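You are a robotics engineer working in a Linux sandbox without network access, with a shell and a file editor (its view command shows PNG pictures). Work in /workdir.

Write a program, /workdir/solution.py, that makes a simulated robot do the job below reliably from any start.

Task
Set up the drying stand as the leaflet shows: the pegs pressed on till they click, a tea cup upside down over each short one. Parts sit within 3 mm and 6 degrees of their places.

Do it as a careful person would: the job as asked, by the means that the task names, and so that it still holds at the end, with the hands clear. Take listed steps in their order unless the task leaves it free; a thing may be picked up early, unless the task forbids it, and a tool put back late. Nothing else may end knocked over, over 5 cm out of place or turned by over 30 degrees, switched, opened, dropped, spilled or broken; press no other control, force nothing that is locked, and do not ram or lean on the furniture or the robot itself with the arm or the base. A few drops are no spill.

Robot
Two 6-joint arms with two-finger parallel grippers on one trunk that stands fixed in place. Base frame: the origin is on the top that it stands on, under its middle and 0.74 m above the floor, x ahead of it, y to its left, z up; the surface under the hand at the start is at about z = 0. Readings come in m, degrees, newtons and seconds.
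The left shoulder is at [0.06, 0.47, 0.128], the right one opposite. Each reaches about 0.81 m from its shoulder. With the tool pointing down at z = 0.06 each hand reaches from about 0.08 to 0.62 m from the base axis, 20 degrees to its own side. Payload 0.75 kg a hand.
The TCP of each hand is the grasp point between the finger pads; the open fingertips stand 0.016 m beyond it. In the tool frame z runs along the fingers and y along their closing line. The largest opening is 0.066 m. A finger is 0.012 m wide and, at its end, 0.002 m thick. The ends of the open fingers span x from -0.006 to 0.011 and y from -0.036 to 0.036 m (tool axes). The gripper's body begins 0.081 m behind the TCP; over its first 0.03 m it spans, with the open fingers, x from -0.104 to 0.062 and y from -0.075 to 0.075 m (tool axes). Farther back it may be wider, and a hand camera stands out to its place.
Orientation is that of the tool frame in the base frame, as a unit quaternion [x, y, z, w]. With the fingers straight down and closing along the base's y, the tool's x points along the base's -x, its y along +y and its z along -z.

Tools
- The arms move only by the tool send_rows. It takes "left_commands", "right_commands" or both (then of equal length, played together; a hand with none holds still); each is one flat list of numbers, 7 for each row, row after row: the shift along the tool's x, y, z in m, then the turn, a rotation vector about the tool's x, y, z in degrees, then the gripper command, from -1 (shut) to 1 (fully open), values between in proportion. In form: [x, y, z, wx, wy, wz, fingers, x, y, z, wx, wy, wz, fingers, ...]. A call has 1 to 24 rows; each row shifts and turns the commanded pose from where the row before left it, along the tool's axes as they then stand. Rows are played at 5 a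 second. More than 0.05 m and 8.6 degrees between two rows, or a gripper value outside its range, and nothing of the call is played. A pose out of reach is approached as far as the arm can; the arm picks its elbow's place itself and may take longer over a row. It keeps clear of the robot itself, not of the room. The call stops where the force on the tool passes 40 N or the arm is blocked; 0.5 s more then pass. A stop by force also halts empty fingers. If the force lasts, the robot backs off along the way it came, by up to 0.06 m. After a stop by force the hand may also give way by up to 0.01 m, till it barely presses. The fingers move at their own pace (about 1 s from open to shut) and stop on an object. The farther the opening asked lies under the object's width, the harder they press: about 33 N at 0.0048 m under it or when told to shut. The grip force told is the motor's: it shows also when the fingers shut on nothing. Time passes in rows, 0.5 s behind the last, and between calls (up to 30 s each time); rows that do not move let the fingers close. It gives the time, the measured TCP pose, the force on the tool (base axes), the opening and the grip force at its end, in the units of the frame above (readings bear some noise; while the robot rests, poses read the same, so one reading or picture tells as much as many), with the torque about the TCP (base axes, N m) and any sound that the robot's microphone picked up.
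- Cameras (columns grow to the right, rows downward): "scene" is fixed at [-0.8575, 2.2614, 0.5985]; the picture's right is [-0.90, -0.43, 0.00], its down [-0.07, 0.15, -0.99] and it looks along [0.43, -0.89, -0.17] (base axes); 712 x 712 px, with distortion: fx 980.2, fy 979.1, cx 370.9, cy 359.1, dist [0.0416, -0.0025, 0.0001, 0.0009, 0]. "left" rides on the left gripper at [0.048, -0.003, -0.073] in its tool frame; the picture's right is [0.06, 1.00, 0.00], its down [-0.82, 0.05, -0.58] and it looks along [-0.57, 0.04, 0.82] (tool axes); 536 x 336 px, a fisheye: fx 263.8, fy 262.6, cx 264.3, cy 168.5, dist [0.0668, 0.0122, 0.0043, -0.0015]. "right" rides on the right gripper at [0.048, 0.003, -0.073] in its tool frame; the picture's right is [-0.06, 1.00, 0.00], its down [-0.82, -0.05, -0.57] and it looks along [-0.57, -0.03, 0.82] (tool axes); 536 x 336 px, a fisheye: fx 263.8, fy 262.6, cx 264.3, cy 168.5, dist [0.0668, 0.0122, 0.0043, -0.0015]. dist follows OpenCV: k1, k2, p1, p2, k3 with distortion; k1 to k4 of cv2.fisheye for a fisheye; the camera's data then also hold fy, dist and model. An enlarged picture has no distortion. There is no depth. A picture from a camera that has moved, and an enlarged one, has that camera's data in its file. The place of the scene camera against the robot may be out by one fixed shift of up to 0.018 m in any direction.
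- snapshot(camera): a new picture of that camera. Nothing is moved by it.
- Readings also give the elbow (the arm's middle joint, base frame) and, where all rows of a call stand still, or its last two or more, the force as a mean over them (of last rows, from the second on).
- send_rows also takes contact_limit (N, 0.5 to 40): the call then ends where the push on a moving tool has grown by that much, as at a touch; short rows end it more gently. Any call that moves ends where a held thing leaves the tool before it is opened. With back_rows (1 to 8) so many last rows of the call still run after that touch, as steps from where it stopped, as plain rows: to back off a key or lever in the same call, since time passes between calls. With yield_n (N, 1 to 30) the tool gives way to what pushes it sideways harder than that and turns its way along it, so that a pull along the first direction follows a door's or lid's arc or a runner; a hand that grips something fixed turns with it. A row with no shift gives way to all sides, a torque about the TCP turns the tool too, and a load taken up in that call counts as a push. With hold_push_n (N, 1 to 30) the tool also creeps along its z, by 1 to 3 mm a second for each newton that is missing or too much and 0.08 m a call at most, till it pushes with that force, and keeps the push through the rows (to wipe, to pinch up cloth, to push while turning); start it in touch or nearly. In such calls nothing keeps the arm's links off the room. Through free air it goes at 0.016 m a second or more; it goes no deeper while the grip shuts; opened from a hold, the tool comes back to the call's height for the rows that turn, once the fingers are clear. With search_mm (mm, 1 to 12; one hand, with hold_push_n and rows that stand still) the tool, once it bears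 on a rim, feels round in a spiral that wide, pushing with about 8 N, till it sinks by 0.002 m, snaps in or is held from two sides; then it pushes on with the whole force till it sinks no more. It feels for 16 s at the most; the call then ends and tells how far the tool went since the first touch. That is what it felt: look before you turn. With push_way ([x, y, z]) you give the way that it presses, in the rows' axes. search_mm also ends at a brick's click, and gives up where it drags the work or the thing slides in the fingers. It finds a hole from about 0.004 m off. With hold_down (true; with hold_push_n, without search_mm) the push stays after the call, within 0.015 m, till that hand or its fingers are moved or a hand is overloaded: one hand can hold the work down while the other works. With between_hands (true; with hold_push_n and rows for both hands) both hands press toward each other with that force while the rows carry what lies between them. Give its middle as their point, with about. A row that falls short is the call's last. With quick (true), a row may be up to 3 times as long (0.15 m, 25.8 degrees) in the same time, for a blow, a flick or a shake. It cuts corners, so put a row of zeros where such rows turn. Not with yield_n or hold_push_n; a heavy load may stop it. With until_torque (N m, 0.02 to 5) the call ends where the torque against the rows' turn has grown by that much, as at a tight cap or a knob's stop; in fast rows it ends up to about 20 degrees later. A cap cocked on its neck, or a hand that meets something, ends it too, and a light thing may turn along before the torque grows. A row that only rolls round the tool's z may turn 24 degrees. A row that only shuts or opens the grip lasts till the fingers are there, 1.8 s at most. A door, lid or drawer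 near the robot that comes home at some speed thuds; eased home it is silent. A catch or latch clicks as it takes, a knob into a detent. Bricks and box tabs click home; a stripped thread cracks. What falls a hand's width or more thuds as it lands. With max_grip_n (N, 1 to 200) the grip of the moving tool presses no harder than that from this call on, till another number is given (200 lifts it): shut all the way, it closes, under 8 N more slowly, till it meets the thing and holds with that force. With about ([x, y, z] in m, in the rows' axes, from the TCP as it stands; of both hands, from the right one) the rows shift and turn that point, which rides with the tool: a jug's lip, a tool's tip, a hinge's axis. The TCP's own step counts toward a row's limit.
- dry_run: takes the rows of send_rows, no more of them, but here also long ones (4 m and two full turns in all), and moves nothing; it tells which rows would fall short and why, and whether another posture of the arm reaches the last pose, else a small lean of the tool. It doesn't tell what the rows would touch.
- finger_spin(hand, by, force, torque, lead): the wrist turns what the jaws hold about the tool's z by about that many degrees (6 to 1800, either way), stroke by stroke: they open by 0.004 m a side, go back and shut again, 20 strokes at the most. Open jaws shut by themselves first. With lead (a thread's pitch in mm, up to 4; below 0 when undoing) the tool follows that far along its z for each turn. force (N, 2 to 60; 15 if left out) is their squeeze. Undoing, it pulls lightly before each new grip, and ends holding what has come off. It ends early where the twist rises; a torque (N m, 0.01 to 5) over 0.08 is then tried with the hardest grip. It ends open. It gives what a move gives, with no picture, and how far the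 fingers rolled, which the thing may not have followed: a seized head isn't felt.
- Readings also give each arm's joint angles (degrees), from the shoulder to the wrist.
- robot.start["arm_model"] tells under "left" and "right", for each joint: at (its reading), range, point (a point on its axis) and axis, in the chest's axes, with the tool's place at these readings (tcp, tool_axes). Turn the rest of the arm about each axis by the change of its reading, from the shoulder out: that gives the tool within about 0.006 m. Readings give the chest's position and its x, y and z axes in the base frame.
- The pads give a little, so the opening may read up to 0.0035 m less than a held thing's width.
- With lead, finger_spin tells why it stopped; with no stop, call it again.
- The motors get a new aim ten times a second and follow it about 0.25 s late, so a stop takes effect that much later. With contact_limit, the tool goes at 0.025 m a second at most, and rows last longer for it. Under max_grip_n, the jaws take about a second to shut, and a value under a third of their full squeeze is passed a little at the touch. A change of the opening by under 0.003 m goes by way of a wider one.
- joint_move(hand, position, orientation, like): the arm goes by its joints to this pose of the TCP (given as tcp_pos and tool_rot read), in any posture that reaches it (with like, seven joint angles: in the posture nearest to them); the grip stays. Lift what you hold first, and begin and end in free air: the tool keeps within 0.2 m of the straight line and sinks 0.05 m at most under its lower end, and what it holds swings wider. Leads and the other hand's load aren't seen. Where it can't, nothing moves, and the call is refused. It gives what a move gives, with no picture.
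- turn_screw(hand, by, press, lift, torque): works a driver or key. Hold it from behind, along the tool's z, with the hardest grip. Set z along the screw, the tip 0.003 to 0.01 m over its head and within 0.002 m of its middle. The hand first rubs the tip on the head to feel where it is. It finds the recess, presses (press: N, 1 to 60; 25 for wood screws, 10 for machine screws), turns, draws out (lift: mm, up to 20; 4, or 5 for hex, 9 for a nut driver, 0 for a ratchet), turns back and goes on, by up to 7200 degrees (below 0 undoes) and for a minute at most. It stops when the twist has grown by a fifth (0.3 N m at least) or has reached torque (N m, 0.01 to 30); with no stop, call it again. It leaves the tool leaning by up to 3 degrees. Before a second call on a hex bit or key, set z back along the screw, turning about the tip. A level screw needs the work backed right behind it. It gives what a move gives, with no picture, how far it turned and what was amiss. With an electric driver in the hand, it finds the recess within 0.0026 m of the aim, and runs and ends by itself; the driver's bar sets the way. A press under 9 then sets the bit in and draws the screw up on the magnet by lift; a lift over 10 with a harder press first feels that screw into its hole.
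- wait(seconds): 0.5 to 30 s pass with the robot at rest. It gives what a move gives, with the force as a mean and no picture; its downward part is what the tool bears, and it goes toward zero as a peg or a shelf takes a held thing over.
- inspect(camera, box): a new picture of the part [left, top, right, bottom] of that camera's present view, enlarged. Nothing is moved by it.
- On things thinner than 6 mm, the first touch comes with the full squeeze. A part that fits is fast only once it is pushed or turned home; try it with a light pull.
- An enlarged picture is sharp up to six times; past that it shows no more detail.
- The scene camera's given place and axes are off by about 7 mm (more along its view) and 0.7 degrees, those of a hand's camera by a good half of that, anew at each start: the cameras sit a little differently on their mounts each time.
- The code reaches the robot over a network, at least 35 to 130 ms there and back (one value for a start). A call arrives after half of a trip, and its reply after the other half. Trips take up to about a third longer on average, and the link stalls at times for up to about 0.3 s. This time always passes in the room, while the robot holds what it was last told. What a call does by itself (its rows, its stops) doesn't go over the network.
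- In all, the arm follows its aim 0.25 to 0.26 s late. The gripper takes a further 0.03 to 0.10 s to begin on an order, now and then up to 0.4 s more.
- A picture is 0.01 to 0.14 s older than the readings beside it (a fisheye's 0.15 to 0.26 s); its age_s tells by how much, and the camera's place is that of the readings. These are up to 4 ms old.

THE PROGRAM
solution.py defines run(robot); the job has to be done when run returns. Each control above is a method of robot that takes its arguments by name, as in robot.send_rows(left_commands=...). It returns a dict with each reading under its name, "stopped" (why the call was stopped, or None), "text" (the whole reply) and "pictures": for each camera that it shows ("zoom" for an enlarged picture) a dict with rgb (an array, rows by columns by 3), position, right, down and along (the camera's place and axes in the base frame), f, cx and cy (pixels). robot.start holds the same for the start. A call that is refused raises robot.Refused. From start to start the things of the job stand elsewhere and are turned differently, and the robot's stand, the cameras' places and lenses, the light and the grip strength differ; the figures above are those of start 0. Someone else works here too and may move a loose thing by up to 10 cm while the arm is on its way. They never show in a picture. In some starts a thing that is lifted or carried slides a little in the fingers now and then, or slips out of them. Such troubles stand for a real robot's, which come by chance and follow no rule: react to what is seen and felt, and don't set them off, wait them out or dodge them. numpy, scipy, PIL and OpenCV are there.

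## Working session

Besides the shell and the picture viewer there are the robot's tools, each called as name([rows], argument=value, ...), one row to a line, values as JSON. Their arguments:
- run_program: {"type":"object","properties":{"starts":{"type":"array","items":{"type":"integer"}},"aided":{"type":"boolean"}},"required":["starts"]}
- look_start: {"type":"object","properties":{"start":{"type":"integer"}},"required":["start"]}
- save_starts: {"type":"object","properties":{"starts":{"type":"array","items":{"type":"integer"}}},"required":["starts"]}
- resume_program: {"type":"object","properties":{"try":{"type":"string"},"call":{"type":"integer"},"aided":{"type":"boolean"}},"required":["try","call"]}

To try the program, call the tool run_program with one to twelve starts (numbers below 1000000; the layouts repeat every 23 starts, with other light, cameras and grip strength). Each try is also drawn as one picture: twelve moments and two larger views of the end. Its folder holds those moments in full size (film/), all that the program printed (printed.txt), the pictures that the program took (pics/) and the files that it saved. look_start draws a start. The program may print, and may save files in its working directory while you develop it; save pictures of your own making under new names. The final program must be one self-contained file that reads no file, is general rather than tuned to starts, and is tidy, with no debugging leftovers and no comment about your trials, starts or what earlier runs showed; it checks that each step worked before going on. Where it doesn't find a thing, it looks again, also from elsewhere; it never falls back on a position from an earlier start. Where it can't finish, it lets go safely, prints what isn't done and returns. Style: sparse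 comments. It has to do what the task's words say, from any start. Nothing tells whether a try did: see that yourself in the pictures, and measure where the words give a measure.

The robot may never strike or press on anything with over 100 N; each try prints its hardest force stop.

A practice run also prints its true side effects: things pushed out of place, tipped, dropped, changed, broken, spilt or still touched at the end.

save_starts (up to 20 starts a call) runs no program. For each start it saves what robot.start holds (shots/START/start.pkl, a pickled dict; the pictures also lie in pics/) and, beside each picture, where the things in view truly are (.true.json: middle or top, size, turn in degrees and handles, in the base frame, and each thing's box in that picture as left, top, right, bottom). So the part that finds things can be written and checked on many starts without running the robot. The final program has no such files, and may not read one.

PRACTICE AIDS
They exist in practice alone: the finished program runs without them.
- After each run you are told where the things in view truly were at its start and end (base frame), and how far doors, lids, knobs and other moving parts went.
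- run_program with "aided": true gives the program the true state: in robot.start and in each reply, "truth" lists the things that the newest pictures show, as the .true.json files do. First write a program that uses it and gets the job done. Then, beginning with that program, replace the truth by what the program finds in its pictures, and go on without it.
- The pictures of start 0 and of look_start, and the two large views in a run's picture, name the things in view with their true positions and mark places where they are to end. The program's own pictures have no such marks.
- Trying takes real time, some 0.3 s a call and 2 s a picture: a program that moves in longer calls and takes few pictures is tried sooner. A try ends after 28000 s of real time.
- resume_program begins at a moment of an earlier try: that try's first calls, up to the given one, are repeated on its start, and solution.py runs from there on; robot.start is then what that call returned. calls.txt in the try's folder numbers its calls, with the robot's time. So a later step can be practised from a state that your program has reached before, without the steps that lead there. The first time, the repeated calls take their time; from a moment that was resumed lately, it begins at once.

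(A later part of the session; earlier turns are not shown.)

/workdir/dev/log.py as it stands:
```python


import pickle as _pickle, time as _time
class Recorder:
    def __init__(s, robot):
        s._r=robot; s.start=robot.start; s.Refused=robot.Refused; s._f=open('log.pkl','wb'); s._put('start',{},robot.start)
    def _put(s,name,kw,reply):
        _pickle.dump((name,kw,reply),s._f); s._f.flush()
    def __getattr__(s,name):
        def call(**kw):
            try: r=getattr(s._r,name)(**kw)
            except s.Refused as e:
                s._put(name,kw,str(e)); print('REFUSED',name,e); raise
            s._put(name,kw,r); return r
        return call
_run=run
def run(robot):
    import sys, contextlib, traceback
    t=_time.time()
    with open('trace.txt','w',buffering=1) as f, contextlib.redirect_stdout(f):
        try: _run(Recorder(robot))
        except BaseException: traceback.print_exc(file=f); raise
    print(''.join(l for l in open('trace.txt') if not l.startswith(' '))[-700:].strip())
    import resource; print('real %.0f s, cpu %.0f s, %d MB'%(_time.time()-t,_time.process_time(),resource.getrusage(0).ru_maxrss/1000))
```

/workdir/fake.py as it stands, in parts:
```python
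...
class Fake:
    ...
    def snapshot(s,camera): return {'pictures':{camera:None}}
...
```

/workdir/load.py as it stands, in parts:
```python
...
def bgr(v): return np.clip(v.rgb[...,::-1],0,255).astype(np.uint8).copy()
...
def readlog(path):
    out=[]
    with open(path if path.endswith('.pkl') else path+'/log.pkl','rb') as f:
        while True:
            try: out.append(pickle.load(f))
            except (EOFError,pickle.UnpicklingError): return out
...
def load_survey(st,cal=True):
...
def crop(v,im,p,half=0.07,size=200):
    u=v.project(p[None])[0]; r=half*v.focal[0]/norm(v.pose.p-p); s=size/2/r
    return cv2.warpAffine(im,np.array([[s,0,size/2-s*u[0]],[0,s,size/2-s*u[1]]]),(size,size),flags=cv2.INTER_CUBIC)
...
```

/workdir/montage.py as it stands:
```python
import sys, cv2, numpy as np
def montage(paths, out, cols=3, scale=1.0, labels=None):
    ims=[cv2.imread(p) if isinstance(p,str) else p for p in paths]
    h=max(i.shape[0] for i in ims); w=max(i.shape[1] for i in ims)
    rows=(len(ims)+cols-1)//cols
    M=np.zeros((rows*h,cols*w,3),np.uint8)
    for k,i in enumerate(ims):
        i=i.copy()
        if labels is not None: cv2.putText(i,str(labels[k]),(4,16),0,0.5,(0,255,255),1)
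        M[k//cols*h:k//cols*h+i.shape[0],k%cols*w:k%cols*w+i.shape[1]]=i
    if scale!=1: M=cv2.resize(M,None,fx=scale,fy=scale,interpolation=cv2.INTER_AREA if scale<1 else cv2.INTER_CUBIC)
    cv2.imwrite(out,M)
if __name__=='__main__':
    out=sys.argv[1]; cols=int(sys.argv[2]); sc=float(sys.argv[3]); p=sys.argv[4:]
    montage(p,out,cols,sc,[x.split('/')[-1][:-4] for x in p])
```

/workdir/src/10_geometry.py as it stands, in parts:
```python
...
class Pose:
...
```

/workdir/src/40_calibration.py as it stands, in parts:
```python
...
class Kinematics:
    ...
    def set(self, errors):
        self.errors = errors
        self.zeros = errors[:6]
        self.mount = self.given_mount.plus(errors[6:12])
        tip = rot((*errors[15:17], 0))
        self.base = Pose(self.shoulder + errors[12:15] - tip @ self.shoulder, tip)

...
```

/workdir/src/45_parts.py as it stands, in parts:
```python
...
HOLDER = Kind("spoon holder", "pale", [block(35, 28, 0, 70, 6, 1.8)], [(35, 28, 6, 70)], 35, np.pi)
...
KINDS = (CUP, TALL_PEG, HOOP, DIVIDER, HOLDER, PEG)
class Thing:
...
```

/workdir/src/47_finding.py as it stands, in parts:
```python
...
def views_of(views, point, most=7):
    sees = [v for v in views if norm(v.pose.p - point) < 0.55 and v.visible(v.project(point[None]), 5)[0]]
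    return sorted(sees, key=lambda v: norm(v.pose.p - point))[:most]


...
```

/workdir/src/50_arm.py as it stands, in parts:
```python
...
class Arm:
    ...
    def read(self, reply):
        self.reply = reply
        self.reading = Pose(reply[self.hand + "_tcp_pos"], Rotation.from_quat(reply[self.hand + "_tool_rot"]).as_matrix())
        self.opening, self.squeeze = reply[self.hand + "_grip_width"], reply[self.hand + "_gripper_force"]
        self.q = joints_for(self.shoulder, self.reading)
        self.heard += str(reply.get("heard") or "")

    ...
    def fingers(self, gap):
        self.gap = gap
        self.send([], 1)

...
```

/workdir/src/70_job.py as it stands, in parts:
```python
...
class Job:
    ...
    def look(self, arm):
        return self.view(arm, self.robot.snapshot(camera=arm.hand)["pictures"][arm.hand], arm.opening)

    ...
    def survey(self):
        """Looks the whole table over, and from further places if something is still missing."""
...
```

```bash
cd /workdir
cat load.py t54.py t55.py; cat src/30_slab.py src/40_calibration.py; cat build.py ed.py
```

```text
import glob, pickle, os, sys, time, json
for _f in sorted(glob.glob('/workdir/src/*.py')): exec(compile(open(_f).read(),_f,'exec'))
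from montage import montage
np.set_printoptions(precision=3,suppress=True,linewidth=170)
SH={'left':np.array([0.06,0.47,0.128]),'right':np.array([0.06,-0.47,0.128])}
def bgr(v): return np.clip(v.rgb[...,::-1],0,255).astype(np.uint8).copy()
def dots(im,uv,col=(0,0,255),r=0.8):
    for u in uv:
        if np.all(np.abs(u)<5000): cv2.circle(im,tuple(np.round(u*16).astype(int)),int(r*16),col,-1,cv2.LINE_AA,4)
    return im
MO={'left':Pose([0.04769,-0.00333,-0.07374],rot(np.radians([-28.039,-26.5,83.698]))),'right':Pose([0.04785,0.00287,-0.07302],rot(np.radians([-26.84,-28.573,90.281])))}
def readlog(path):
    out=[]
    with open(path if path.endswith('.pkl') else path+'/log.pkl','rb') as f:
        while True:
            try: out.append(pickle.load(f))
            except (EOFError,pickle.UnpicklingError): return out
class Stub:
    def __init__(s,start): s.start=start
def survey_dir(st): return sorted(glob.glob(f'/workdir/runs/00[89]_start{st}')+glob.glob(f'/workdir/runs/010_start{st}'))[0]
def load_survey(st,cal=True):
    L=readlog(survey_dir(st)); arms={h:Arm(Stub(L[0][2]),h) for h in HANDS}; K={h:arms[h].kinematics for h in HANDS}
    pics=[(kw['camera'],r['pictures'][kw['camera']]) for n,kw,r in L if n=='snapshot']
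    gains={h:white_balance([p for g,p in pics if g==h]) for h in HANDS}
    slab=None
    if cal:
        c=pickle.load(open(f'/workdir/tmp/cal{st}.pkl','rb')); slab=Pose(*c['slab'])
        for h in HANDS: K[h].set(c[h])
    views=[HandView(p,gains[h],h,K[h],K[h].joints_of(p),0.066) for h,p in pics]
    return arms,K,views,gains,slab,L
def load_found(st):
    KN={k.name:k for k in KINDS}
    return [(KN[n],Pose(p,R)) for n,p,R in pickle.load(open(f'/workdir/tmp/found{st}.pkl','rb'))]
def crop(v,im,p,half=0.07,size=200):
    u=v.project(p[None])[0]; r=half*v.focal[0]/norm(v.pose.p-p); s=size/2/r
    return cv2.warpAffine(im,np.array([[s,0,size/2-s*u[0]],[0,s,size/2-s*u[1]]]),(size,size),flags=cv2.INTER_CUBIC)
def reading(r,h): return Pose(r[h+'_tcp_pos'],Rotation.from_quat(r[h+'_tool_rot']).as_matrix())
def moves_of(L):
    cmd={}; q={h:joints_for(SH[h],reading(L[0][2],h)) for h in HANDS}; out=[]
    for i,(n,kw,r) in enumerate(L):
        if isinstance(r,str): continue
        if n=='joint_move':
            h=kw['hand']; cmd[h]=Pose(kw['position'],Rotation.from_quat(kw['orientation']).as_matrix()); q[h]=joints_for(SH[h],reading(r,h))
        if n=='send_rows':
            h='left' if 'left_commands' in kw else 'right'; A=[joints_for(SH[h],cmd[h])]
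            for row in np.reshape(kw[h+'_commands'],(-1,7)):
                cmd[h]=cmd[h]*Pose(row[:3],rot(row[3:6]*DEG)); A.append(joints_for(SH[h],cmd[h]))
            q1=joints_for(SH[h],reading(r,h))
            out.append(dict(i=i,h=h,A=np.array(A),q0=q[h],q1=q1,stop=r['stopped'],r=r)); q[h]=q1
            if r['stopped']: cmd[h]=reading(r,h)
    return out
def levers(q):
    t,P,_=chain(np.zeros(3),np.r_[0,q[1:]]); return P[2][0],P[3][0]-P[2][0],t.p[0]-P[3][0]
KN={k.name:k for k in KINDS}
def load_run(d):
    """records with their views"""
    st=int(d.split('start')[-1]); L=readlog(d); arms={h:Arm(Stub(L[0][2]),h) for h in HANDS}
    if os.path.exists(d+'/state.pkl'): c=pickle.load(open(d+'/state.pkl','rb')); gains=c['gains']
    else: c=pickle.load(open(f'/workdir/tmp/cal{st}.pkl','rb')); gains=pickle.load(open(f'/workdir/tmp/gains{st}.pkl','rb'))
    for h in HANDS: arms[h].kinematics.set(c[h])
    pics=[(kw['camera'],r['pictures'][kw['camera']]) for n,kw,r in L if n=='snapshot']
    Q=np.array([arms[h].kinematics.joints_of(p) for h,p in pics]); out=[]
    for name,kind,pose,h,q,opening in readlog(d+'/rec.pkl'):
        i=np.abs(Q-q).sum(1).argmin(); out.append((name,KN[kind],Pose(*pose),HandView(pics[i][1],gains[h],h,arms[h].kinematics,q,opening)))
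    return out,Pose(*c['slab'])
def overlay(v,kind,pose,gain=1.3):
    im=np.clip(bgr(v)*gain,0,255).astype(np.uint8); tc=v.pose.inv()*pose
    return dots(im,v.lens(tc(outline(kind.pieces,tc,60)[0])),r=0.7)
def load_fits(d):
    """single-view fits of a run with their views"""
    L=readlog(d); arms={h:Arm(Stub(L[0][2]),h) for h in HANDS}; c=pickle.load(open(d+'/state.pkl','rb'))
    for h in HANDS: arms[h].kinematics.set(c[h])
    pics=[(kw['camera'],r['pictures'][kw['camera']]) for n,kw,r in L if n=='snapshot']
    Q=np.array([arms[h].kinematics.joints_of(p) for h,p in pics]); out=[]
    for material,pieces,prior,pose,tally,h,q,opening in readlog(d+'/rec.pkl'):
        i=np.abs(Q-q).sum(1).argmin()
        out.append(dict(material=material,pieces=pieces,prior=Pose(*prior),pose=Pose(*pose),tally=tally[0],pic=i,view=lambda i=i,h=h,q=q,o=opening:HandView(pics[i][1],c['gains'][h],h,arms[h].kinematics,q,o)))
    return out,c
def draw_fit(f,scale=1,gain=1.3,which=('prior','pose')):
    v=f['view'](); im=cv2.resize(np.clip(bgr(v)*gain,0,255).astype(np.uint8),None,fx=scale,fy=scale,interpolation=cv2.INTER_CUBIC)
    for k,col in zip(which[::-1],((0,0,255),(255,0,0))):
        tc=v.pose.inv()*f[k]; dots(im,(v.lens(tc(outline(f['pieces'],tc,70)[0]))+0.5)*scale-0.5,col,r=0.9)
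    return im
exec(open('fake.py').read().split("if __name__")[0])
def surveys(d):
    """views and the state before each update"""
    L=readlog(d); arms={h:Arm(Stub(L[0][2]),h) for h in HANDS}; S=readlog(d+'/states.pkl'); c=S[-1]
    for h in HANDS: arms[h].kinematics.set(c[h])
    pics=[]
    for n,kw,r in L:
        if n=='snapshot': pics.append((kw['camera'],r['pictures'][kw['camera']],now))
        elif not isinstance(r,str): now=r['time_s']
    tool=lambda i:arms[pics[i][0]].kinematics.tool(arms[pics[i][0]].kinematics.joints_of(pics[i][1]))
    allp=np.array([l[:3] for h in HANDS for l in LOOKS[h]+MORE_LOOKS[h]])
    islook=[np.linalg.norm((allp-tool(i).p)*(1,1,0.3),axis=1).min()<0.02 for i in range(len(pics))]
    out=[];i=0
    while i<len(pics):
        j=i
        while j<len(pics) and islook[j] and not (j>i and norm(tool(j).p[:2]-LOOKS['right'][0][:2])<0.02): j+=1
        if j-i>=18:
            st=next((s for s in S if s['time']>=pics[j-1][2]),c)
            out.append((lambda i=i,j=j:[HandView(p,c['gains'][h],h,arms[h].kinematics,arms[h].kinematics.joints_of(p),0.066) for h,p,t in pics[i:j]],st,pics[j-1][2],j-i))
        i=max(j,i+1)
    return out,L[0][2]
if __name__=='__main__':
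  rows=[]
  for d,k,p in (('016_start80',1,(0.5,-0.209,0.035)),('017_start92',1,(0.405,-0.359,0.023)),('017_start93',1,(0.47,-0.2,0.04))):
    S,start=surveys('runs/'+d); print(d,[(s[2],s[3]) for s in S]); V=S[k][0](); p=np.array(p)
    ims=[crop(v,np.clip(bgr(v)*1.4,0,255).astype(np.uint8),p,0.09,size=220) for v in views_of(V,p)]
    rows.append(np.hstack(ims+[ims[0]*0]*(7-len(ims))))
  cv2.imwrite('tmp/a.png',np.vstack(rows))
exec(open('t54.py').read().split("if __name__=='__main__':\n  rows")[0])
DBG=True
rows=[]
for a in sys.argv[1:]:
    d,k=a.split(':'); S,start=surveys('runs/'+d); V,st,t,n=S[int(k)]; V=V()[:24]
    job=Job(Fake(start)); set_state(job,st); tb=job.table
    tb.things=[t for t in tb.things if tb.confirm(V,t)]; old=list(tb.things)
    print(a,[(k.name,tb.missing(k)) for k in KINDS if tb.missing(k)]); t0=time.process_time(); tb.search(V); print('%.1f s'%(time.process_time()-t0))
    for th in tb.things:
        if th not in old:
            p=th.pose(th.kind.core); print('NEW',th.kind.name,p,th.pose.tilt/DEG)
            ims=[crop(v,overlay(v,th.kind,th.pose),p,0.07,size=220) for v in views_of(V,p)]
            rows.append(np.hstack(ims+[ims[0]*0]*(7-len(ims))))
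cv2.imwrite('tmp/a.png',np.vstack(rows))
# ------------------------------------------------------------------ the slab

SLAB_HALF = (0.09, 0.16)
SLAB_TOP = 0.02
SLAB_ROUND = 0.003
FRAME_TOP = 0.0277
STUD_TOP = 0.032
STUDS = [(0.048, 0.117 - 0.078 * i) for i in range(4)]
TALL_STUD = (-0.042, -0.122)
HOOP_FRAMES = [(-0.042, 0.128 - 0.036 * i) for i in range(4)]
HOLDER_FRAME = (-0.042, -0.046)
FRAMES = [(*c, 0.035, 0.011) for c in HOOP_FRAMES] + [(*HOLDER_FRAME, 0.038, 0.031)]


def rectangle(x, y, a, b, z, step, inset):
    """Points along a rectangle's sides and their outward normals."""
    points, normals = [], []
    for s in (1, -1):
        for t in np.linspace(inset - a, a - inset, 2 + int(2 * (a - inset) / step)):
            points.append((x + t, y + s * b, z))
            normals.append((0, s, 0))
        for t in np.linspace(inset - b, b - inset, 2 + int(2 * (b - inset) / step)):
            points.append((x + s * a, y + t, z))
            normals.append((s, 0, 0))
    return np.array(points), np.array(normals, float)


RIMS, RIM_NORMALS = (np.vstack(v) for v in zip(*(rectangle(*f, FRAME_TOP, 0.007, 0.007) for f in FRAMES)))
EDGES, EDGE_NORMALS = rectangle(0, 0, *np.subtract(SLAB_HALF, SLAB_ROUND), 0.015, 0.006, 0.008)


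def spot_slab(view):
    """A rough pose of the slab from the pattern of its white frames, and how well it matches."""
    cell = 0.002
    xs, ys = np.arange(0.1, 0.7, cell), np.arange(-0.55, 0.3, cell)
    grid = np.stack(np.broadcast_arrays(xs[:, None], ys[None], FRAME_TOP), -1)
    uv = view.project(grid)
    seen = view.visible(uv)
    gray = sample(view.colour("gray"), uv)
    stone = cv2.blur(sample(view.colour("stone"), uv) * seen, (11, 11))
    ridge = ramp(gray - cv2.morphologyEx(gray, cv2.MORPH_OPEN, np.ones((5, 5))), 5, 45) * seen * (stone > 0.3)
    ridge = cv2.GaussianBlur(ridge.astype("f4"), (0, 0), 1)
    wood = (sample(view.colour("wood"), uv) * seen).astype("f4")
    signs = np.array([(1, 1), (1, -1), (-1, -1), (-1, 1)])
    best = (-np.inf,)
    for yaw in np.arange(-21, 22, 3) * DEG:
        for scale in (0.94, 1.0, 1.06):
            def corners(x, y, a, b):
                p = (signs * (a, b) + (x, y)) @ rot_z(yaw)[:2, :2].T * scale / cell
                return [np.round((p[:, ::-1] + (100, 75)) * 16).astype(np.int32)]
            lines, body = np.zeros((2, 150, 200), "f4")
            for frame in FRAMES:
                cv2.polylines(lines, corners(*frame), True, 1, 1, shift=4)
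            cv2.fillPoly(body, corners(0, 0, *SLAB_HALF), 1, shift=4)
            lines = cv2.GaussianBlur(lines, (0, 0), 1)
            lines -= cv2.GaussianBlur(lines, (0, 0), 4)
            score = (cv2.matchTemplate(ridge, lines, cv2.TM_CCORR) / scale
                     - 0.01 * cv2.matchTemplate(wood, body, cv2.TM_CCORR))
            _, top, _, (j, i) = cv2.minMaxLoc(score)
            if top > best[0]:
                best = (top, standing(xs[i + 75], ys[j + 100], yaw), scale)
    top, slab, scale = best
    seen_at = view.project(slab(RIMS * (scale, scale, 1)))
    keep = view.inside(seen_at)
    start = slab.inv() * view.pose
    camera = solve_pose(lambda c: (view.lens(c.inv()(RIMS[keep])) - seen_at[keep]).ravel() / 10, start, start,
                        spread(1, 1, 1, 0.03, 0.03, 0.03))[0]
    return camera, top


def slab_marks(view, camera, reach):
    """The frames' rims and the slab's far edges in the picture: model points, pixels and normals."""
    to_camera = camera.inv()
    offsets = np.arange(-reach, reach + 0.01, 0.5)[None]
    ray = EDGES - camera.p
    ahead = (ray * EDGE_NORMALS).sum(1, keepdims=True)
    touch = EDGE_NORMALS * -ray[:, 2:] + UP * ahead
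    points = EDGES + SLAB_ROUND * touch / np.linalg.norm(touch, axis=1, keepdims=True)
    uv, t, n = edge_frames(view, to_camera, points, np.cross(EDGE_NORMALS, UP))
    n *= np.sign(((view.lens(to_camera(points + EDGE_NORMALS * 1e-3)) - uv) * n).sum(1, keepdims=True))
    warm = view.rgb[..., 0] - 0.5 * view.rgb[..., 2]
    shift, height = best_peak(profiles(warm, uv, t, n, offsets + 1) - profiles(warm, uv, t, n, offsets - 1), offsets[0])
    at = uv + n * shift[:, None]
    good = ((height > 6) & (ahead[:, 0] > 0.005) & view.visible(at, 5)
            & (sample(view.colour("stone"), at - 4 * n) > 0.5) & (sample(view.colour("wood"), at + 3.5 * n) > 0.5))
    rims = rim_marks(view, to_camera, RIMS, RIM_NORMALS, reach)
    return [np.vstack(v) for v in zip(rims, (points[good], at[good], n[good]))]


def track_slab(view, prior, prior_info, reaches=(6, 4, 2.5, 2)):
    """The camera's pose in the slab's frame, the picture's information on it and the number of marks that fit."""
    camera, info, fitting = prior, np.zeros((6, 6)), 0
    for reach in reaches:
        points, at, n = slab_marks(view, camera, reach)
        if len(points) < 8:
            return prior, np.zeros((6, 6)), 0
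        sigma = max(0.4, reach / 5)
        camera, info, r = solve_pose(lambda c: ((view.lens(c.inv()(points)) - at) * n).sum(1) / sigma,
                                     camera, prior, prior_info, 3)
        fitting = int((np.abs(r) < 1.5).sum())
    return camera, info, fitting


# --------------------------------------------------------------- calibration

ARM_SPREAD = np.r_[np.array([2, 1, 1, 3, 3, 3]) * DEG, [3 * MM] * 3, [0.4 * DEG] * 3,
                   1 * MM, 1 * MM, 1.5 * MM, 0.25 * DEG, 0.25 * DEG]
READING_NOISE = np.diag(np.square([0.25 * MM] * 3 + [0.06 * DEG] * 3))


class Kinematics:
    """One arm's true geometry: joint zeros, the camera's mount and the seat of its base."""

    def __init__(self, shoulder, mount):
        self.shoulder = shoulder
        self.given_mount = mount
        self.set(np.zeros(len(ARM_SPREAD)))

    def set(self, errors):
        self.errors = errors
        self.zeros = errors[:6]
        self.mount = self.given_mount.plus(errors[6:12])
        tip = rot((*errors[15:17], 0))
        self.base = Pose(self.shoulder + errors[12:15] - tip @ self.shoulder, tip)

    def tool(self, q):
        return self.base * chain(self.shoulder, q + self.zeros)[0]

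    def camera(self, q):
        return self.tool(q) * self.mount

    def joints(self, tool):
        return joints_for(self.shoulder, self.base.inv() * tool) - self.zeros

    def joints_of(self, picture):
        return joints_for(self.shoulder, camera_reading(picture) * self.given_mount.inv())


class Calibration:
    """Fits both arms' errors and the slab's pose to the hand cameras' sightings of the slab."""

    def __init__(self, kinematics):
        self.kinematics = kinematics
        self.sightings = []
        self.slab = None

    def add(self, hand, q, camera, info):
        if self.slab is None:
            rough = self.kinematics[hand].camera(q) * camera.inv()
            self.slab = standing(*rough.p[:2], rough.yaw)
        self.sightings.append((hand, q, camera, np.linalg.inv(np.linalg.inv(info + np.eye(6)) + READING_NOISE)))

    def _set(self, x):
        n = len(ARM_SPREAD)
        for i, hand in enumerate(HANDS):
            self.kinematics[hand].set(x[i * n:(i + 1) * n])
        self.slab = standing(*x[-3:])

    def _misfits(self, x):
        self._set(x)
        to_slab = self.slab.inv()
        return np.array([(to_slab * self.kinematics[hand].camera(q)).minus(camera)
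                         for hand, q, camera, _ in self.sightings])

    def solve(self):
        """Returns each sighting's misfit as a chi-square."""
        x = np.r_[(*(self.kinematics[hand].errors for hand in HANDS), self.slab.p[:2], self.slab.yaw)]
        prior = np.diag(np.r_[np.tile(ARM_SPREAD, 2) ** -2, 0, 0, 0])
        weights = np.array([s[3] for s in self.sightings])
        for softness in (1e6, 1e4, 300, 30, 30):
            r = self._misfits(x)
            jac = np.stack([self._misfits(x + d) - r for d in np.eye(len(x)) * 1e-6], -1) / 1e-6
            chi = np.einsum("ni,nij,nj->n", r, weights, r)
            weighted = np.einsum("nik,nij->nkj", jac, weights / (1 + chi / softness)[:, None, None])
            normal = np.einsum("nkj,njl->kl", weighted, jac) + prior
            x = x - np.linalg.solve(normal, np.einsum("nkj,nj->k", weighted, r) + prior @ x)
        r = self._misfits(x)
        return np.einsum("ni,nij,nj->n", r, weights, r)


class HandView(View):
    """A hand camera's picture, placed by the arm's joint angles, with the fingers masked."""

    def __init__(self, picture, gain, hand, kinematics, q, opening):
        super().__init__(picture, gain, None)
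        self.hand, self.kinematics, self.q, self.opening = hand, kinematics, q, opening
        self.aimed = chain(kinematics.shoulder, q)[0] * kinematics.given_mount
        self.aimed = self.aimed.inv() * camera_reading(picture)
        self.place()

    def place(self):
        self.tool = self.kinematics.tool(self.q)
        self.pose = self.tool * self.kinematics.mount * self.aimed
        self.hidden = self.paint(finger_pieces(self.opening), self.tool, 2 + int(self.focal[0] / 200))


def calibrate(views, kinematics):
    """Sets the arms' errors; returns the slab's pose and how many pictures of each hand agree with it."""
    fit = Calibration(kinematics)
    for hand in HANDS:
        spotted = sorted(((*spot_slab(view), view) for view in views if view.hand == hand), key=lambda s: -s[1])
        for camera, score, view in spotted[:5]:
            camera, info, marks = track_slab(view, camera, spread(*[0.03] * 3, *[0.1] * 3))
            if score > max(35, 0.55 * spotted[0][1]) and marks > 80:
                fit.add(hand, view.q, camera, info)
    for reaches in ((6, 4, 2.5, 2), (4, 2.5, 2), (2.5, 2), None):
        if not fit.sightings:
            return None, dict.fromkeys(HANDS, 0)
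        misfits = fit.solve()
        for view in views:
            view.place()
        if reaches is None:
            return fit.slab, {hand: sum(s[0] == hand and m < 60 for s, m in zip(fit.sightings, misfits)) for hand in HANDS}
        fit.sightings = []
        for view in views:
            camera, info, marks = track_slab(view, fit.slab.inv() * view.pose, spread(*[0.01] * 3, *[0.03] * 3), reaches)
            if marks > 70:
                fit.add(view.hand, view.q, camera, info)


import glob,sys
parts=[open(f).read() for f in sorted(glob.glob('/workdir/src/*.py'))]
parts+=[open(f).read() for f in sys.argv[1:]]
open('/workdir/solution.py','w').write(''.join(parts).rstrip()+'\n')
def sub(p,*pairs):
    p='/workdir/'+p; s=open(p).read()
    for a,b in pairs:
        assert s.count(a)==1,(p,a,s.count(a)); s=s.replace(a,b)
    open(p,'w').write(s)
def cut(p,a,b,new):
    p='/workdir/'+p; s=open(p).read(); i=s.index(a); j=s.index(b,i) if b else len(s); open(p,'w').write(s[:i]+new+s[j:])
```

```bash
cd /workdir; cat fake.py t57.py t58.py t71.py; ls tmp dev
```

```text
"""Dry run with a fake robot: checks rows' limits and travel scores without pictures."""
exec(open('load.py').read())
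class Fake:
    class Refused(Exception): pass
    def __init__(s,start):
        s.start=start; s.t=0; s.cmd={h:reading(start,h) for h in HANDS}; s.w={h:0.066 for h in HANDS}; s.q={h:joints_for(SH[h],s.cmd[h]) for h in HANDS}
    def drag(s,h):
        q=joints_for(SH[h],s.cmd[h]); sag,play=sag_and_play(q); s.q[h]=np.clip(s.q[h],q-sag-play,q-sag+play)
    def reply(s):
        r={'stopped':None,'time_s':round(s.t,1),'text':''}
        for h in HANDS:
            s.drag(h); P=chain(SH[h],s.q[h])[0]
            r[h+'_tcp_pos']=P.p; r[h+'_tool_rot']=Rotation.from_matrix(P.R).as_quat(); r[h+'_grip_width']=s.w[h]; r[h+'_joint angles']=None; r[h+'_gripper_force']=0
        return r
    def joint_move(s,hand,position,orientation,like): s.cmd[hand]=Pose(position,Rotation.from_quat(orientation).as_matrix()); return s.reply()
    def send_rows(s,**kw):
        (k,v),=kw.items(); h=k.split('_')[0]; v=np.reshape(v,(-1,7)); assert len(v)<=24
        for row in v:
            assert norm(row[:3])<=0.05 and norm(row[3:6])<=8.6 and abs(row[6])<=1
            s.cmd[h]=s.cmd[h]*Pose(row[:3],rot(row[3:6]*DEG)); s.w[h]=(row[6]+1)*0.033; s.drag(h)
        s.t+=0.2*len(v)+0.6; return s.reply()
    def snapshot(s,camera): return {'pictures':{camera:None}}
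def set_state(job,c):
    tb=job.table; tb.slab=Pose(*c['slab']); tb.room=c['room']; tb.foreign=c['foreign']; tb.stand=c['stand']; job.gains=c['gains']; tb.things=[]
    for a in job.arms: a.kinematics.set(c[a.hand])
    for n,p,R,place in c['things']: tb.things.append(Thing(KN[n],Pose(p,R))); tb.things[-1].place=place
def make_job(st,known=True):
    with open(survey_dir(st)+'/log.pkl','rb') as f: start=pickle.load(f)[2]
    job=Job(Fake(start))
    if known: set_state(job,pickle.load(open(f'/workdir/tmp/state{st}.pkl','rb')))
    return job
if __name__=='__main__':
  for st in map(int,sys.argv[1:]):
    true=make_job(st); job=make_job(st,False); job.gains=true.gains; job.view=lambda *a:None; boxes=true.table.obstacles(); worst=[]
    f=Arm.follow
    def follow(a,path,still=0):
        ta=true.arms[HANDS.index(a.hand)]; worst.append((round(room_for(ta,[ta.kinematics.tool(q) for q in path],0.066,boxes),3),a.hand,len(worst))); f(a,path,still)
    Arm.follow=follow
    for a in job.arms[::-1]: job.look_round(a,LOOKS[a.hand])
    job.use(None); Arm.follow=f
    o='%d survey %.0f s %s | '%(st,job.robot.t,sorted(worst)[:2]); job=true; t=time.process_time()
    for kind in ORDER:
        while job.table.vacant(kind):
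            thing,m,place=plan(job.arms,job.table,kind); o+=' %s%s%.0f'%('' if place is not None else 'RELAY-',m.arm.hand[0],m.cost)
            thing.place=place; thing.pose=m.target
    print(o,'%.0f s'%(time.process_time()-t),flush=True)
exec(open('t54.py').read().split("if __name__=='__main__':\n  rows")[0])
def desc(thing,m,place):
    t0=grasp_pose(m.source,m.grip,m.lean); t1=grasp_pose(m.target,m.grip,m.lean)
    return '%s tilt %.0f %s %s cost %.1f rel %.0f slant %.0f->%.0f h %.0f to %s tilt %.0f place %s'%(thing.kind.name,thing.pose.tilt/DEG,thing.pose(CUP.core).round(2),m.arm.hand,m.cost,m.lean/DEG,np.degrees(np.arccos(-t0.R[2,2])),np.degrees(np.arccos(-t1.R[2,2])),m.grip.height*1e3,m.target.p.round(2),m.target.tilt/DEG,place)
def play(job,quiet=False):
    out=[]
    for i in range(9):
        if not job.table.vacant(CUP): return out,True
        t=time.process_time()
        try: thing,m,place=plan(job.arms,job.table,CUP)
        except Trouble as e: out.append(str(e)); return out,False
        if place is None or thing.pose.tilt>0.1 or not quiet: out.append(desc(thing,m,place)+' %.0fs'%(time.process_time()-t))
        thing.place=place; thing.pose=m.target if m.target.tilt>TOPPLED else standing(*m.target.p[:2],m.target.yaw,0 if place is None else m.target.p[2])
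    return out,False
if __name__=='__main__':
  for a in sys.argv[1:]:
    d,k=a.split(':'); S,start=surveys('runs/'+d); V,st,t,n=S[int(k)]; V=V()[:24]
    job=Job(Fake(start)); set_state(job,st); tb=job.table
    tb.update(V)
    print(a); print('\n'.join(play(job)[0]))
exec(open('t57.py').read().split("if __name__=='__main__':\n  for a")[0])
ok=0;n=0
for seed in map(int,sys.argv[1:]):
    rng=np.random.default_rng(seed); st=seed%23; job=make_job(st); tb=job.table
    for i,t in enumerate(tb.loose(PEG)): t.place=i; t.pose=tb.seat(PEG,i)
    k=rng.integers(0,4); cups=tb.loose(CUP); rng.shuffle(cups)
    for i in range(k): cups[i].place=i; cups[i].pose=tb.seat(CUP,i)
    c=cups[k]; a,b=c.pose.p[:2].copy(),tb.seat(CUP,k).p[:2]; boxes=tb.obstacles(c); tilt=rng.choice([95,95,95,180])*DEG
    for _ in range(3000):
        p=a+(b-a)*rng.random()+rng.normal(0,0.06,2); level=SLAB_TOP if rng.random()<0.3 else 0
        pose=standing(*p,rng.random()*6.28)*tipped(CUP,tilt,level); pts=pose(CUP.pieces[0])
        if level and clearance(slab_boxes(tb.slab)[:1],np.r_[p,0][None])[0]>-0.01: continue
        if clearance(boxes,pts+UP*0.001).min()>0: break
    c.pose=pose; out,good=play(job,True); ok+=good; n+=1
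    print(seed,'OK' if good else 'FAIL','k',k,'level',level,pose(CUP.core).round(2)); print('   '+'\n   '.join(out),flush=True)
print(ok,n)
"""whole job on the fake robot: least guard, knee and obstacle room over all rows; parts optionally moved toward the arm's foot"""
exec(open('fake.py').read().split("if __name__")[0])
shuffle=sys.argv[1]=='m'; W={}
f=Arm.follow
def follow(a,path,still=0):
    tb=job.table; wall=tb.room[1][1]+tb.room[1][4]
    W['guard']=min(W.get('guard',9),min(a.room_to_guard(q) for q in path))
    W['knee']=min(W.get('knee',9),min(a.links(q)[-1][1]-wall for q in path))
    W['room']=min(W.get('room',9),room_for(a,[a.kinematics.tool(q) for q in path],W['gap'],tb.obstacles(W['thing'])))
    f(a,path,still)
Arm.follow=follow
for seed in map(int,sys.argv[2:]):
    st=seed%23; job=make_job(st); tb=job.table; rng=np.random.default_rng(seed); o='%d:'%seed; t0=time.process_time()
    job.view=lambda *a:None
    if shuffle:
        for th in tb.things:
            if th.kind is DIVIDER or norm(th.pose.p[:2]-SH['right'][:2])>0.3: continue
            boxes=tb.obstacles(th); c=[]
            for _ in range(12):
                a=rng.random()*6.283; p=th.pose.moved(*(rng.uniform(0.03,0.1)*np.array([np.cos(a),np.sin(a)])))
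                if clearance(boxes,p(th.kind.points)).min()>0.005: c.append(p)
            if c and rng.random()<0.6: th.pose=min(c,key=lambda p:norm(p.p-SH['right']))
    W.update(thing=None,gap=0.066); job.use(None)
    for kind in ORDER:
        n=0
        while tb.vacant(kind) and n<10:
            n+=1
            try: thing,m,place=plan(job.arms,tb,kind)
            except Trouble as e:
                o+=' NOWAY %s %s'%(kind.name,[t.pose.p[:2].round(3) for t in tb.loose(kind)]); 
                for t in tb.loose(kind): t.place=tb.vacant(kind)[0]; t.pose=tb.seat(kind,t.place)
                continue
            W.clear(); W.update(thing=None,gap=0.066); job.use(m.arm); a=m.arm; a.gap=gap_for(m.grip); W.update(thing=thing,gap=a.gap)
            tool=grasp_pose(m.source,m.grip,m.lean); held=tool.inv()*m.source
            job.travel(a,backed_off(tool)); a.straight(tool); a.straight(tool.moved(z=LIFT))
            job.travel(a,m.target.moved(z=CLEAR[kind]+LOOK_OVER)*held.inv(),thing,held)
            a.straight(m.target*held.inv()); a.straight(backed_off(a.tool))
            if W['guard']<0.014 or W['knee']<0.03 or W['room']<0.004 or m.cost>6 or place is None:
                o+='\n    %s%s %s %s cost %.1f lean %.0f guard %.0f knee %.0f room %.0f'%('' if place is not None else 'RELAY ',kind.name,m.source.p[:2].round(3),a.hand,m.cost,m.lean/DEG,W['guard']*1e3,W['knee']*1e3,W['room']*1e3)
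            thing.place=place; thing.pose=m.target
    print(o,'(%.0f s)'%(time.process_time()-t0),flush=True)
dev:
base.py
cam.py
e1.py
e2.py
e3.py
e4.py
guard.py
kin.py
log.py
mem.sh
skip.py
slab0.py
smallguard.py
topple.py
trace.py

tmp:
a.png
a.txt
b.png
b.txt
c.png
cal.pkl
cal0.pkl
cal1.pkl
cal10.pkl
cal11.pkl
cal12.pkl
cal13.pkl
cal14.pkl
cal15.pkl
cal16.pkl
cal17.pkl
cal18.pkl
cal19.pkl
cal2.pkl
cal20.pkl
cal21.pkl
cal22.pkl
cal3.pkl
cal4.pkl
cal5.pkl
cal6.pkl
cal7.pkl
cal8.pkl
cal9.pkl
colours.pkl
cups117.npy
cups119.npy
cups120.npy
cups121.npy
cups122.npy
cups124.npy
cups125.npy
cups126.npy
cups127.npy
cups128.npy
cups129.npy
cups130.npy
e1.py
e2.py
e3.py
e4.py
e5.py
f1.txt
f2.txt
fake2.py
final_021.py
found0.pkl
found1.pkl
found10.pkl
found11.pkl
found12.pkl
found13.pkl
found14.pkl
found15.pkl
found16.pkl
found17.pkl
found18.pkl
found19.pkl
found2.pkl
found20.pkl
found21.pkl
found22.pkl
found3.pkl
found4.pkl
found5.pkl
found6.pkl
found7.pkl
found8.pkl
found9.pkl
fr.pkl
g.png
gains0.pkl
gains1.pkl
gains10.pkl
gains11.pkl
gains12.pkl
gains13.pkl
gains14.pkl
gains15.pkl
gains16.pkl
gains17.pkl
gains18.pkl
gains19.pkl
gains2.pkl
gains20.pkl
gains21.pkl
gains22.pkl
gains3.pkl
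gains4.pkl
gains5.pkl
gains6.pkl
gains7.pkl
gains8.pkl
gains9.pkl
guard.pkl
m0.png
m1.png
m10.png
m11.png
m119.png
m12.png
m13.png
m14.png
m15.png
m16.png
m17.png
m18.png
m19.png
m2.png
m20.png
m21.png
m22.png
m3.png
m4.png
m5.png
m6.png
m7.png
m8.png
m9.png
m_hand.png
m_scene.png
mem.txt
o1
o2
poses.pkl
poses2.pkl
q1left.pkl
q1right.pkl
q7left.pkl
q7right.pkl
room0.pkl
room1.pkl
room10.pkl
room11.pkl
room12.pkl
room13.pkl
room14.pkl
room15.pkl
room16.pkl
room17.pkl
room18.pkl
room19.pkl
room2.pkl
room20.pkl
room21.pkl
room22.pkl
room3.pkl
room4.pkl
room5.pkl
room6.pkl
room7.pkl
room8.pkl
room9.pkl
src_017
src_020
src_024
state0.pkl
state1.pkl
state10.pkl
state11.pkl
state12.pkl
state13.pkl
state14.pkl
state15.pkl
state16.pkl
state17.pkl
state18.pkl
state19.pkl
state2.pkl
state20.pkl
state21.pkl
state22.pkl
state3.pkl
state4.pkl
state5.pkl
state6.pkl
state7.pkl
state8.pkl
state9.pkl
tr1.png
tr7.png
track1.pkl
track7.pkl
truth021.txt
```

```bash
cd /workdir; export OMP_NUM_THREADS=1 OPENBLAS_NUM_THREADS=1; cat > t75.py <<'E'
exec(open('load.py').read())
rows=[]
for st in (0,3,5,8,11,14,19):
    arms,K,V,gains,slab,L=load_survey(st)
    c=pickle.load(open(f'tmp/state{st}.pkl','rb')); P=[Pose(p,R) for n,p,R,pl in c['things'] if n=='spoon holder'][0]
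    p=P(HOLDER.core); ims=[crop(v,np.clip(bgr(v)*1.3,0,255).astype(np.uint8),p,0.075,size=170) for v in views_of(V,p)]
    rows.append(np.hstack(ims+[ims[0]*0]*(7-len(ims))))
cv2.imwrite('tmp/a.png',np.vstack(rows))
E
python t75.py
```

```text
(no output)
```

View /workdir/tmp/a.png

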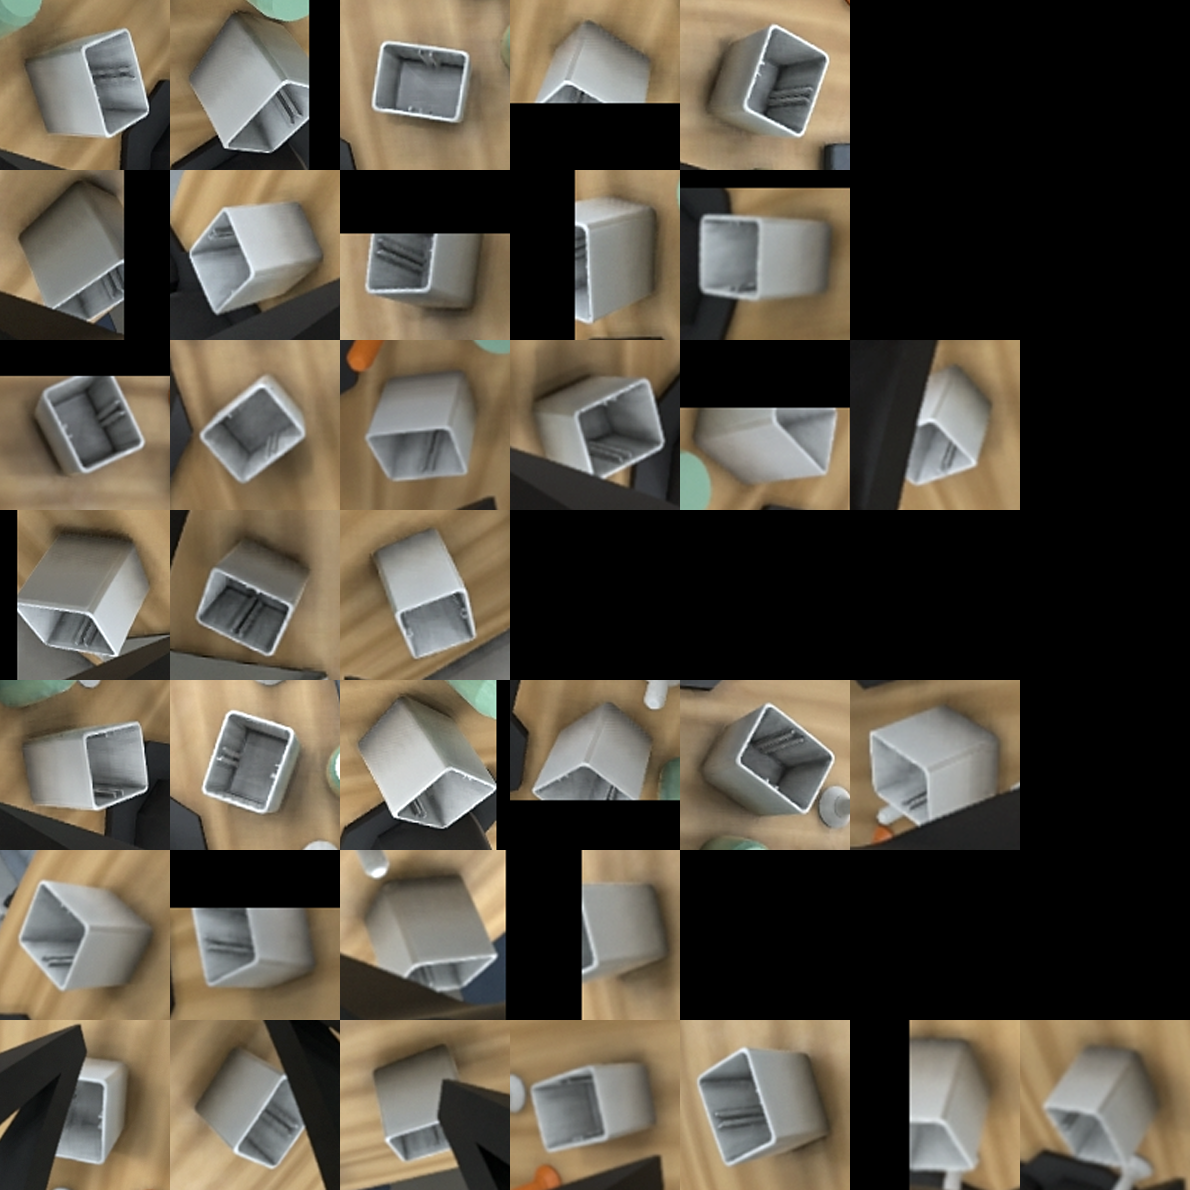

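save_starts(starts=[146])

```text
shots/146: start.pkl, 
```

```bash
cd /workdir; export OMP_NUM_THREADS=1 OPENBLAS_NUM_THREADS=1; cat > mkresume.py <<'E'
"""mkresume.py run time -> dev/resume.py (state of that run at that time)"""
exec(open('load.py').read())
import base64
d,t=sys.argv[1],float(sys.argv[2]); st=d.split('start')[-1]
S=[s for s in readlog(f'runs/{d}/states.pkl') if s['time']<=t][-1]
start=pickle.load(open(f'shots/{st}/start.pkl','rb')); start.pop('truth',None)
for p in start['pictures'].values(): p.pop('rgb')
print(S['time'],[(n,pl) for n,p,R,pl in S['things']])
open('dev/resume.py','w').write('''import base64 as _b, pickle as _p
_S,_START=_p.loads(_b.b64decode(%r))
_init=Job.__init__
def _rinit(job,robot):
    now=robot.start; robot.start=_START; _init(job,robot); print('NOW',now['text'][-900:])
    c=_S; tb=job.table; tb.slab=Pose(*c['slab']); tb.room=c['room']; tb.foreign=c['foreign']; tb.stand=c['stand']; job.gains=c['gains']
    for a in job.arms: a.kinematics.set(c[a.hand]); a.read(now)
    for n,p,R,place in c['things']: tb.things.append(Thing({k.name:k for k in KINDS}[n],Pose(p,R))); tb.things[-1].place=place
Job.__init__=_rinit


'''%base64.b64encode(pickle.dumps((S,start))))
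E
python mkresume.py 027_start146 702
cat > dev/e5.py <<'E'
def _w(job):
    a=job.arms[1]; print('before',a.opening,a.squeeze); job.look(a)
    try: a.fingers(0)
    except Trouble as t: print(t)
    print('after',a.opening,a.squeeze); job.look(a); a.fingers(0.066); job.look(a)
    print([t for t in job.robot.snapshot(camera='right').get('truth',[]) if 'spoon' in str(t)])
    job.survey()
Job.work=_w
E
python build.py dev/resume.py dev/trace.py dev/log.py dev/e5.py
```

```text
701.6 [('cup', 3), ('cup', 0), ('cup', 2), ('cup', 1), ('tall peg', None), ('hoop', 3), ('hoop', 2), ('hoop', 1), ('hoop', 0), ('divider', None), ('spoon holder', None), ('short peg', 3), ('short peg', 2), ('short peg', 0), ('short peg', 1)]
```

resume_program(try="027_start146", call=370, aided=true)

```text
start 146: the program ran to its end; ended at 894 s after 92 calls; force stops 0; side effects: none; picture: runs/029_start146/film.png
truly, at the start (base frame, m): 
truly, at the end (base frame, m): stone slab middle [0.386, -0.076, 0.016], turned -92.0 degrees; small tea cup middle [0.431, -0.195, 0.05], turned 129.0 degrees; saucer hoop middle [0.347, 0.017, 0.058], turned 88.0 degrees; small tea cup middle [0.435, -0.038, 0.05], turned 133.0 degrees; saucer hoop middle [0.346, -0.019, 0.058], turned 88.0 degrees; small tea cup middle [0.432, -0.117, 0.05], turned 138.0 degrees; saucer hoop middle [0.344, -0.055, 0.058], turned 89.0 degrees; small tea cup middle [0.44, 0.042, 0.051], turned -48.0 degrees; saucer hoop middle [0.348, 0.053, 0.058], turned -91.0 degrees; spoon holder middle [0.609, -0.295, 0.03], turned 89.0 degrees; teal divider middle [0.115, 0.106, 0.05], turned -125.0 degrees; short peg middle [0.1, -0.03, 0.024], turned 56.0 degrees; short peg middle [0.194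, -0.22, 0.024], turned 117.0 degrees; tall flask peg middle [0.1, -0.264, 0.055], turned -133.0 degrees; clear housing middle [0.338, 0.445, 0.049], turned 90.0 degrees; clear housing middle [0.243, 0.445, 0.049], turned 90.0 degrees
]
right_grip_width: 0.0371
right_gripper_force: 0.1
right_joint angles: [10.2, 37.2, 0.0, 56.5, 4.1, 88.6, -142.2]
right_elbow: [0.2851, -0.4339, 0.3305]
right joints allow a turn about the tool's z of: [310.0, -30.0]
chest position: [0.0001, 0.0001, 0.1279]
chest axes: [[1.0, 0.0, 0.0], [0.0, 1.0, 0.0], [0.0, 0.0, 1.0]]
before 0.0371 0.1
the right arm didn't get there: stopped in row 1 (right hand): the held thing left the tool; the commanded pose is now the measured one
after 0.0 23.0
[{'name': 'spoon holder', 'centre': [0.609, -0.295, 0.03], 'size': [0.056, 0.07, 0.07], 'yaw': 89.0, 'tilt': 88, 'foot_top_z': [0.0, 0.06]}]
Not in place: 1 x cup, 1 x spoon holder, 1 x divider, 1 x tall peg
real 199 s, cpu 9 s, 226 MB
```

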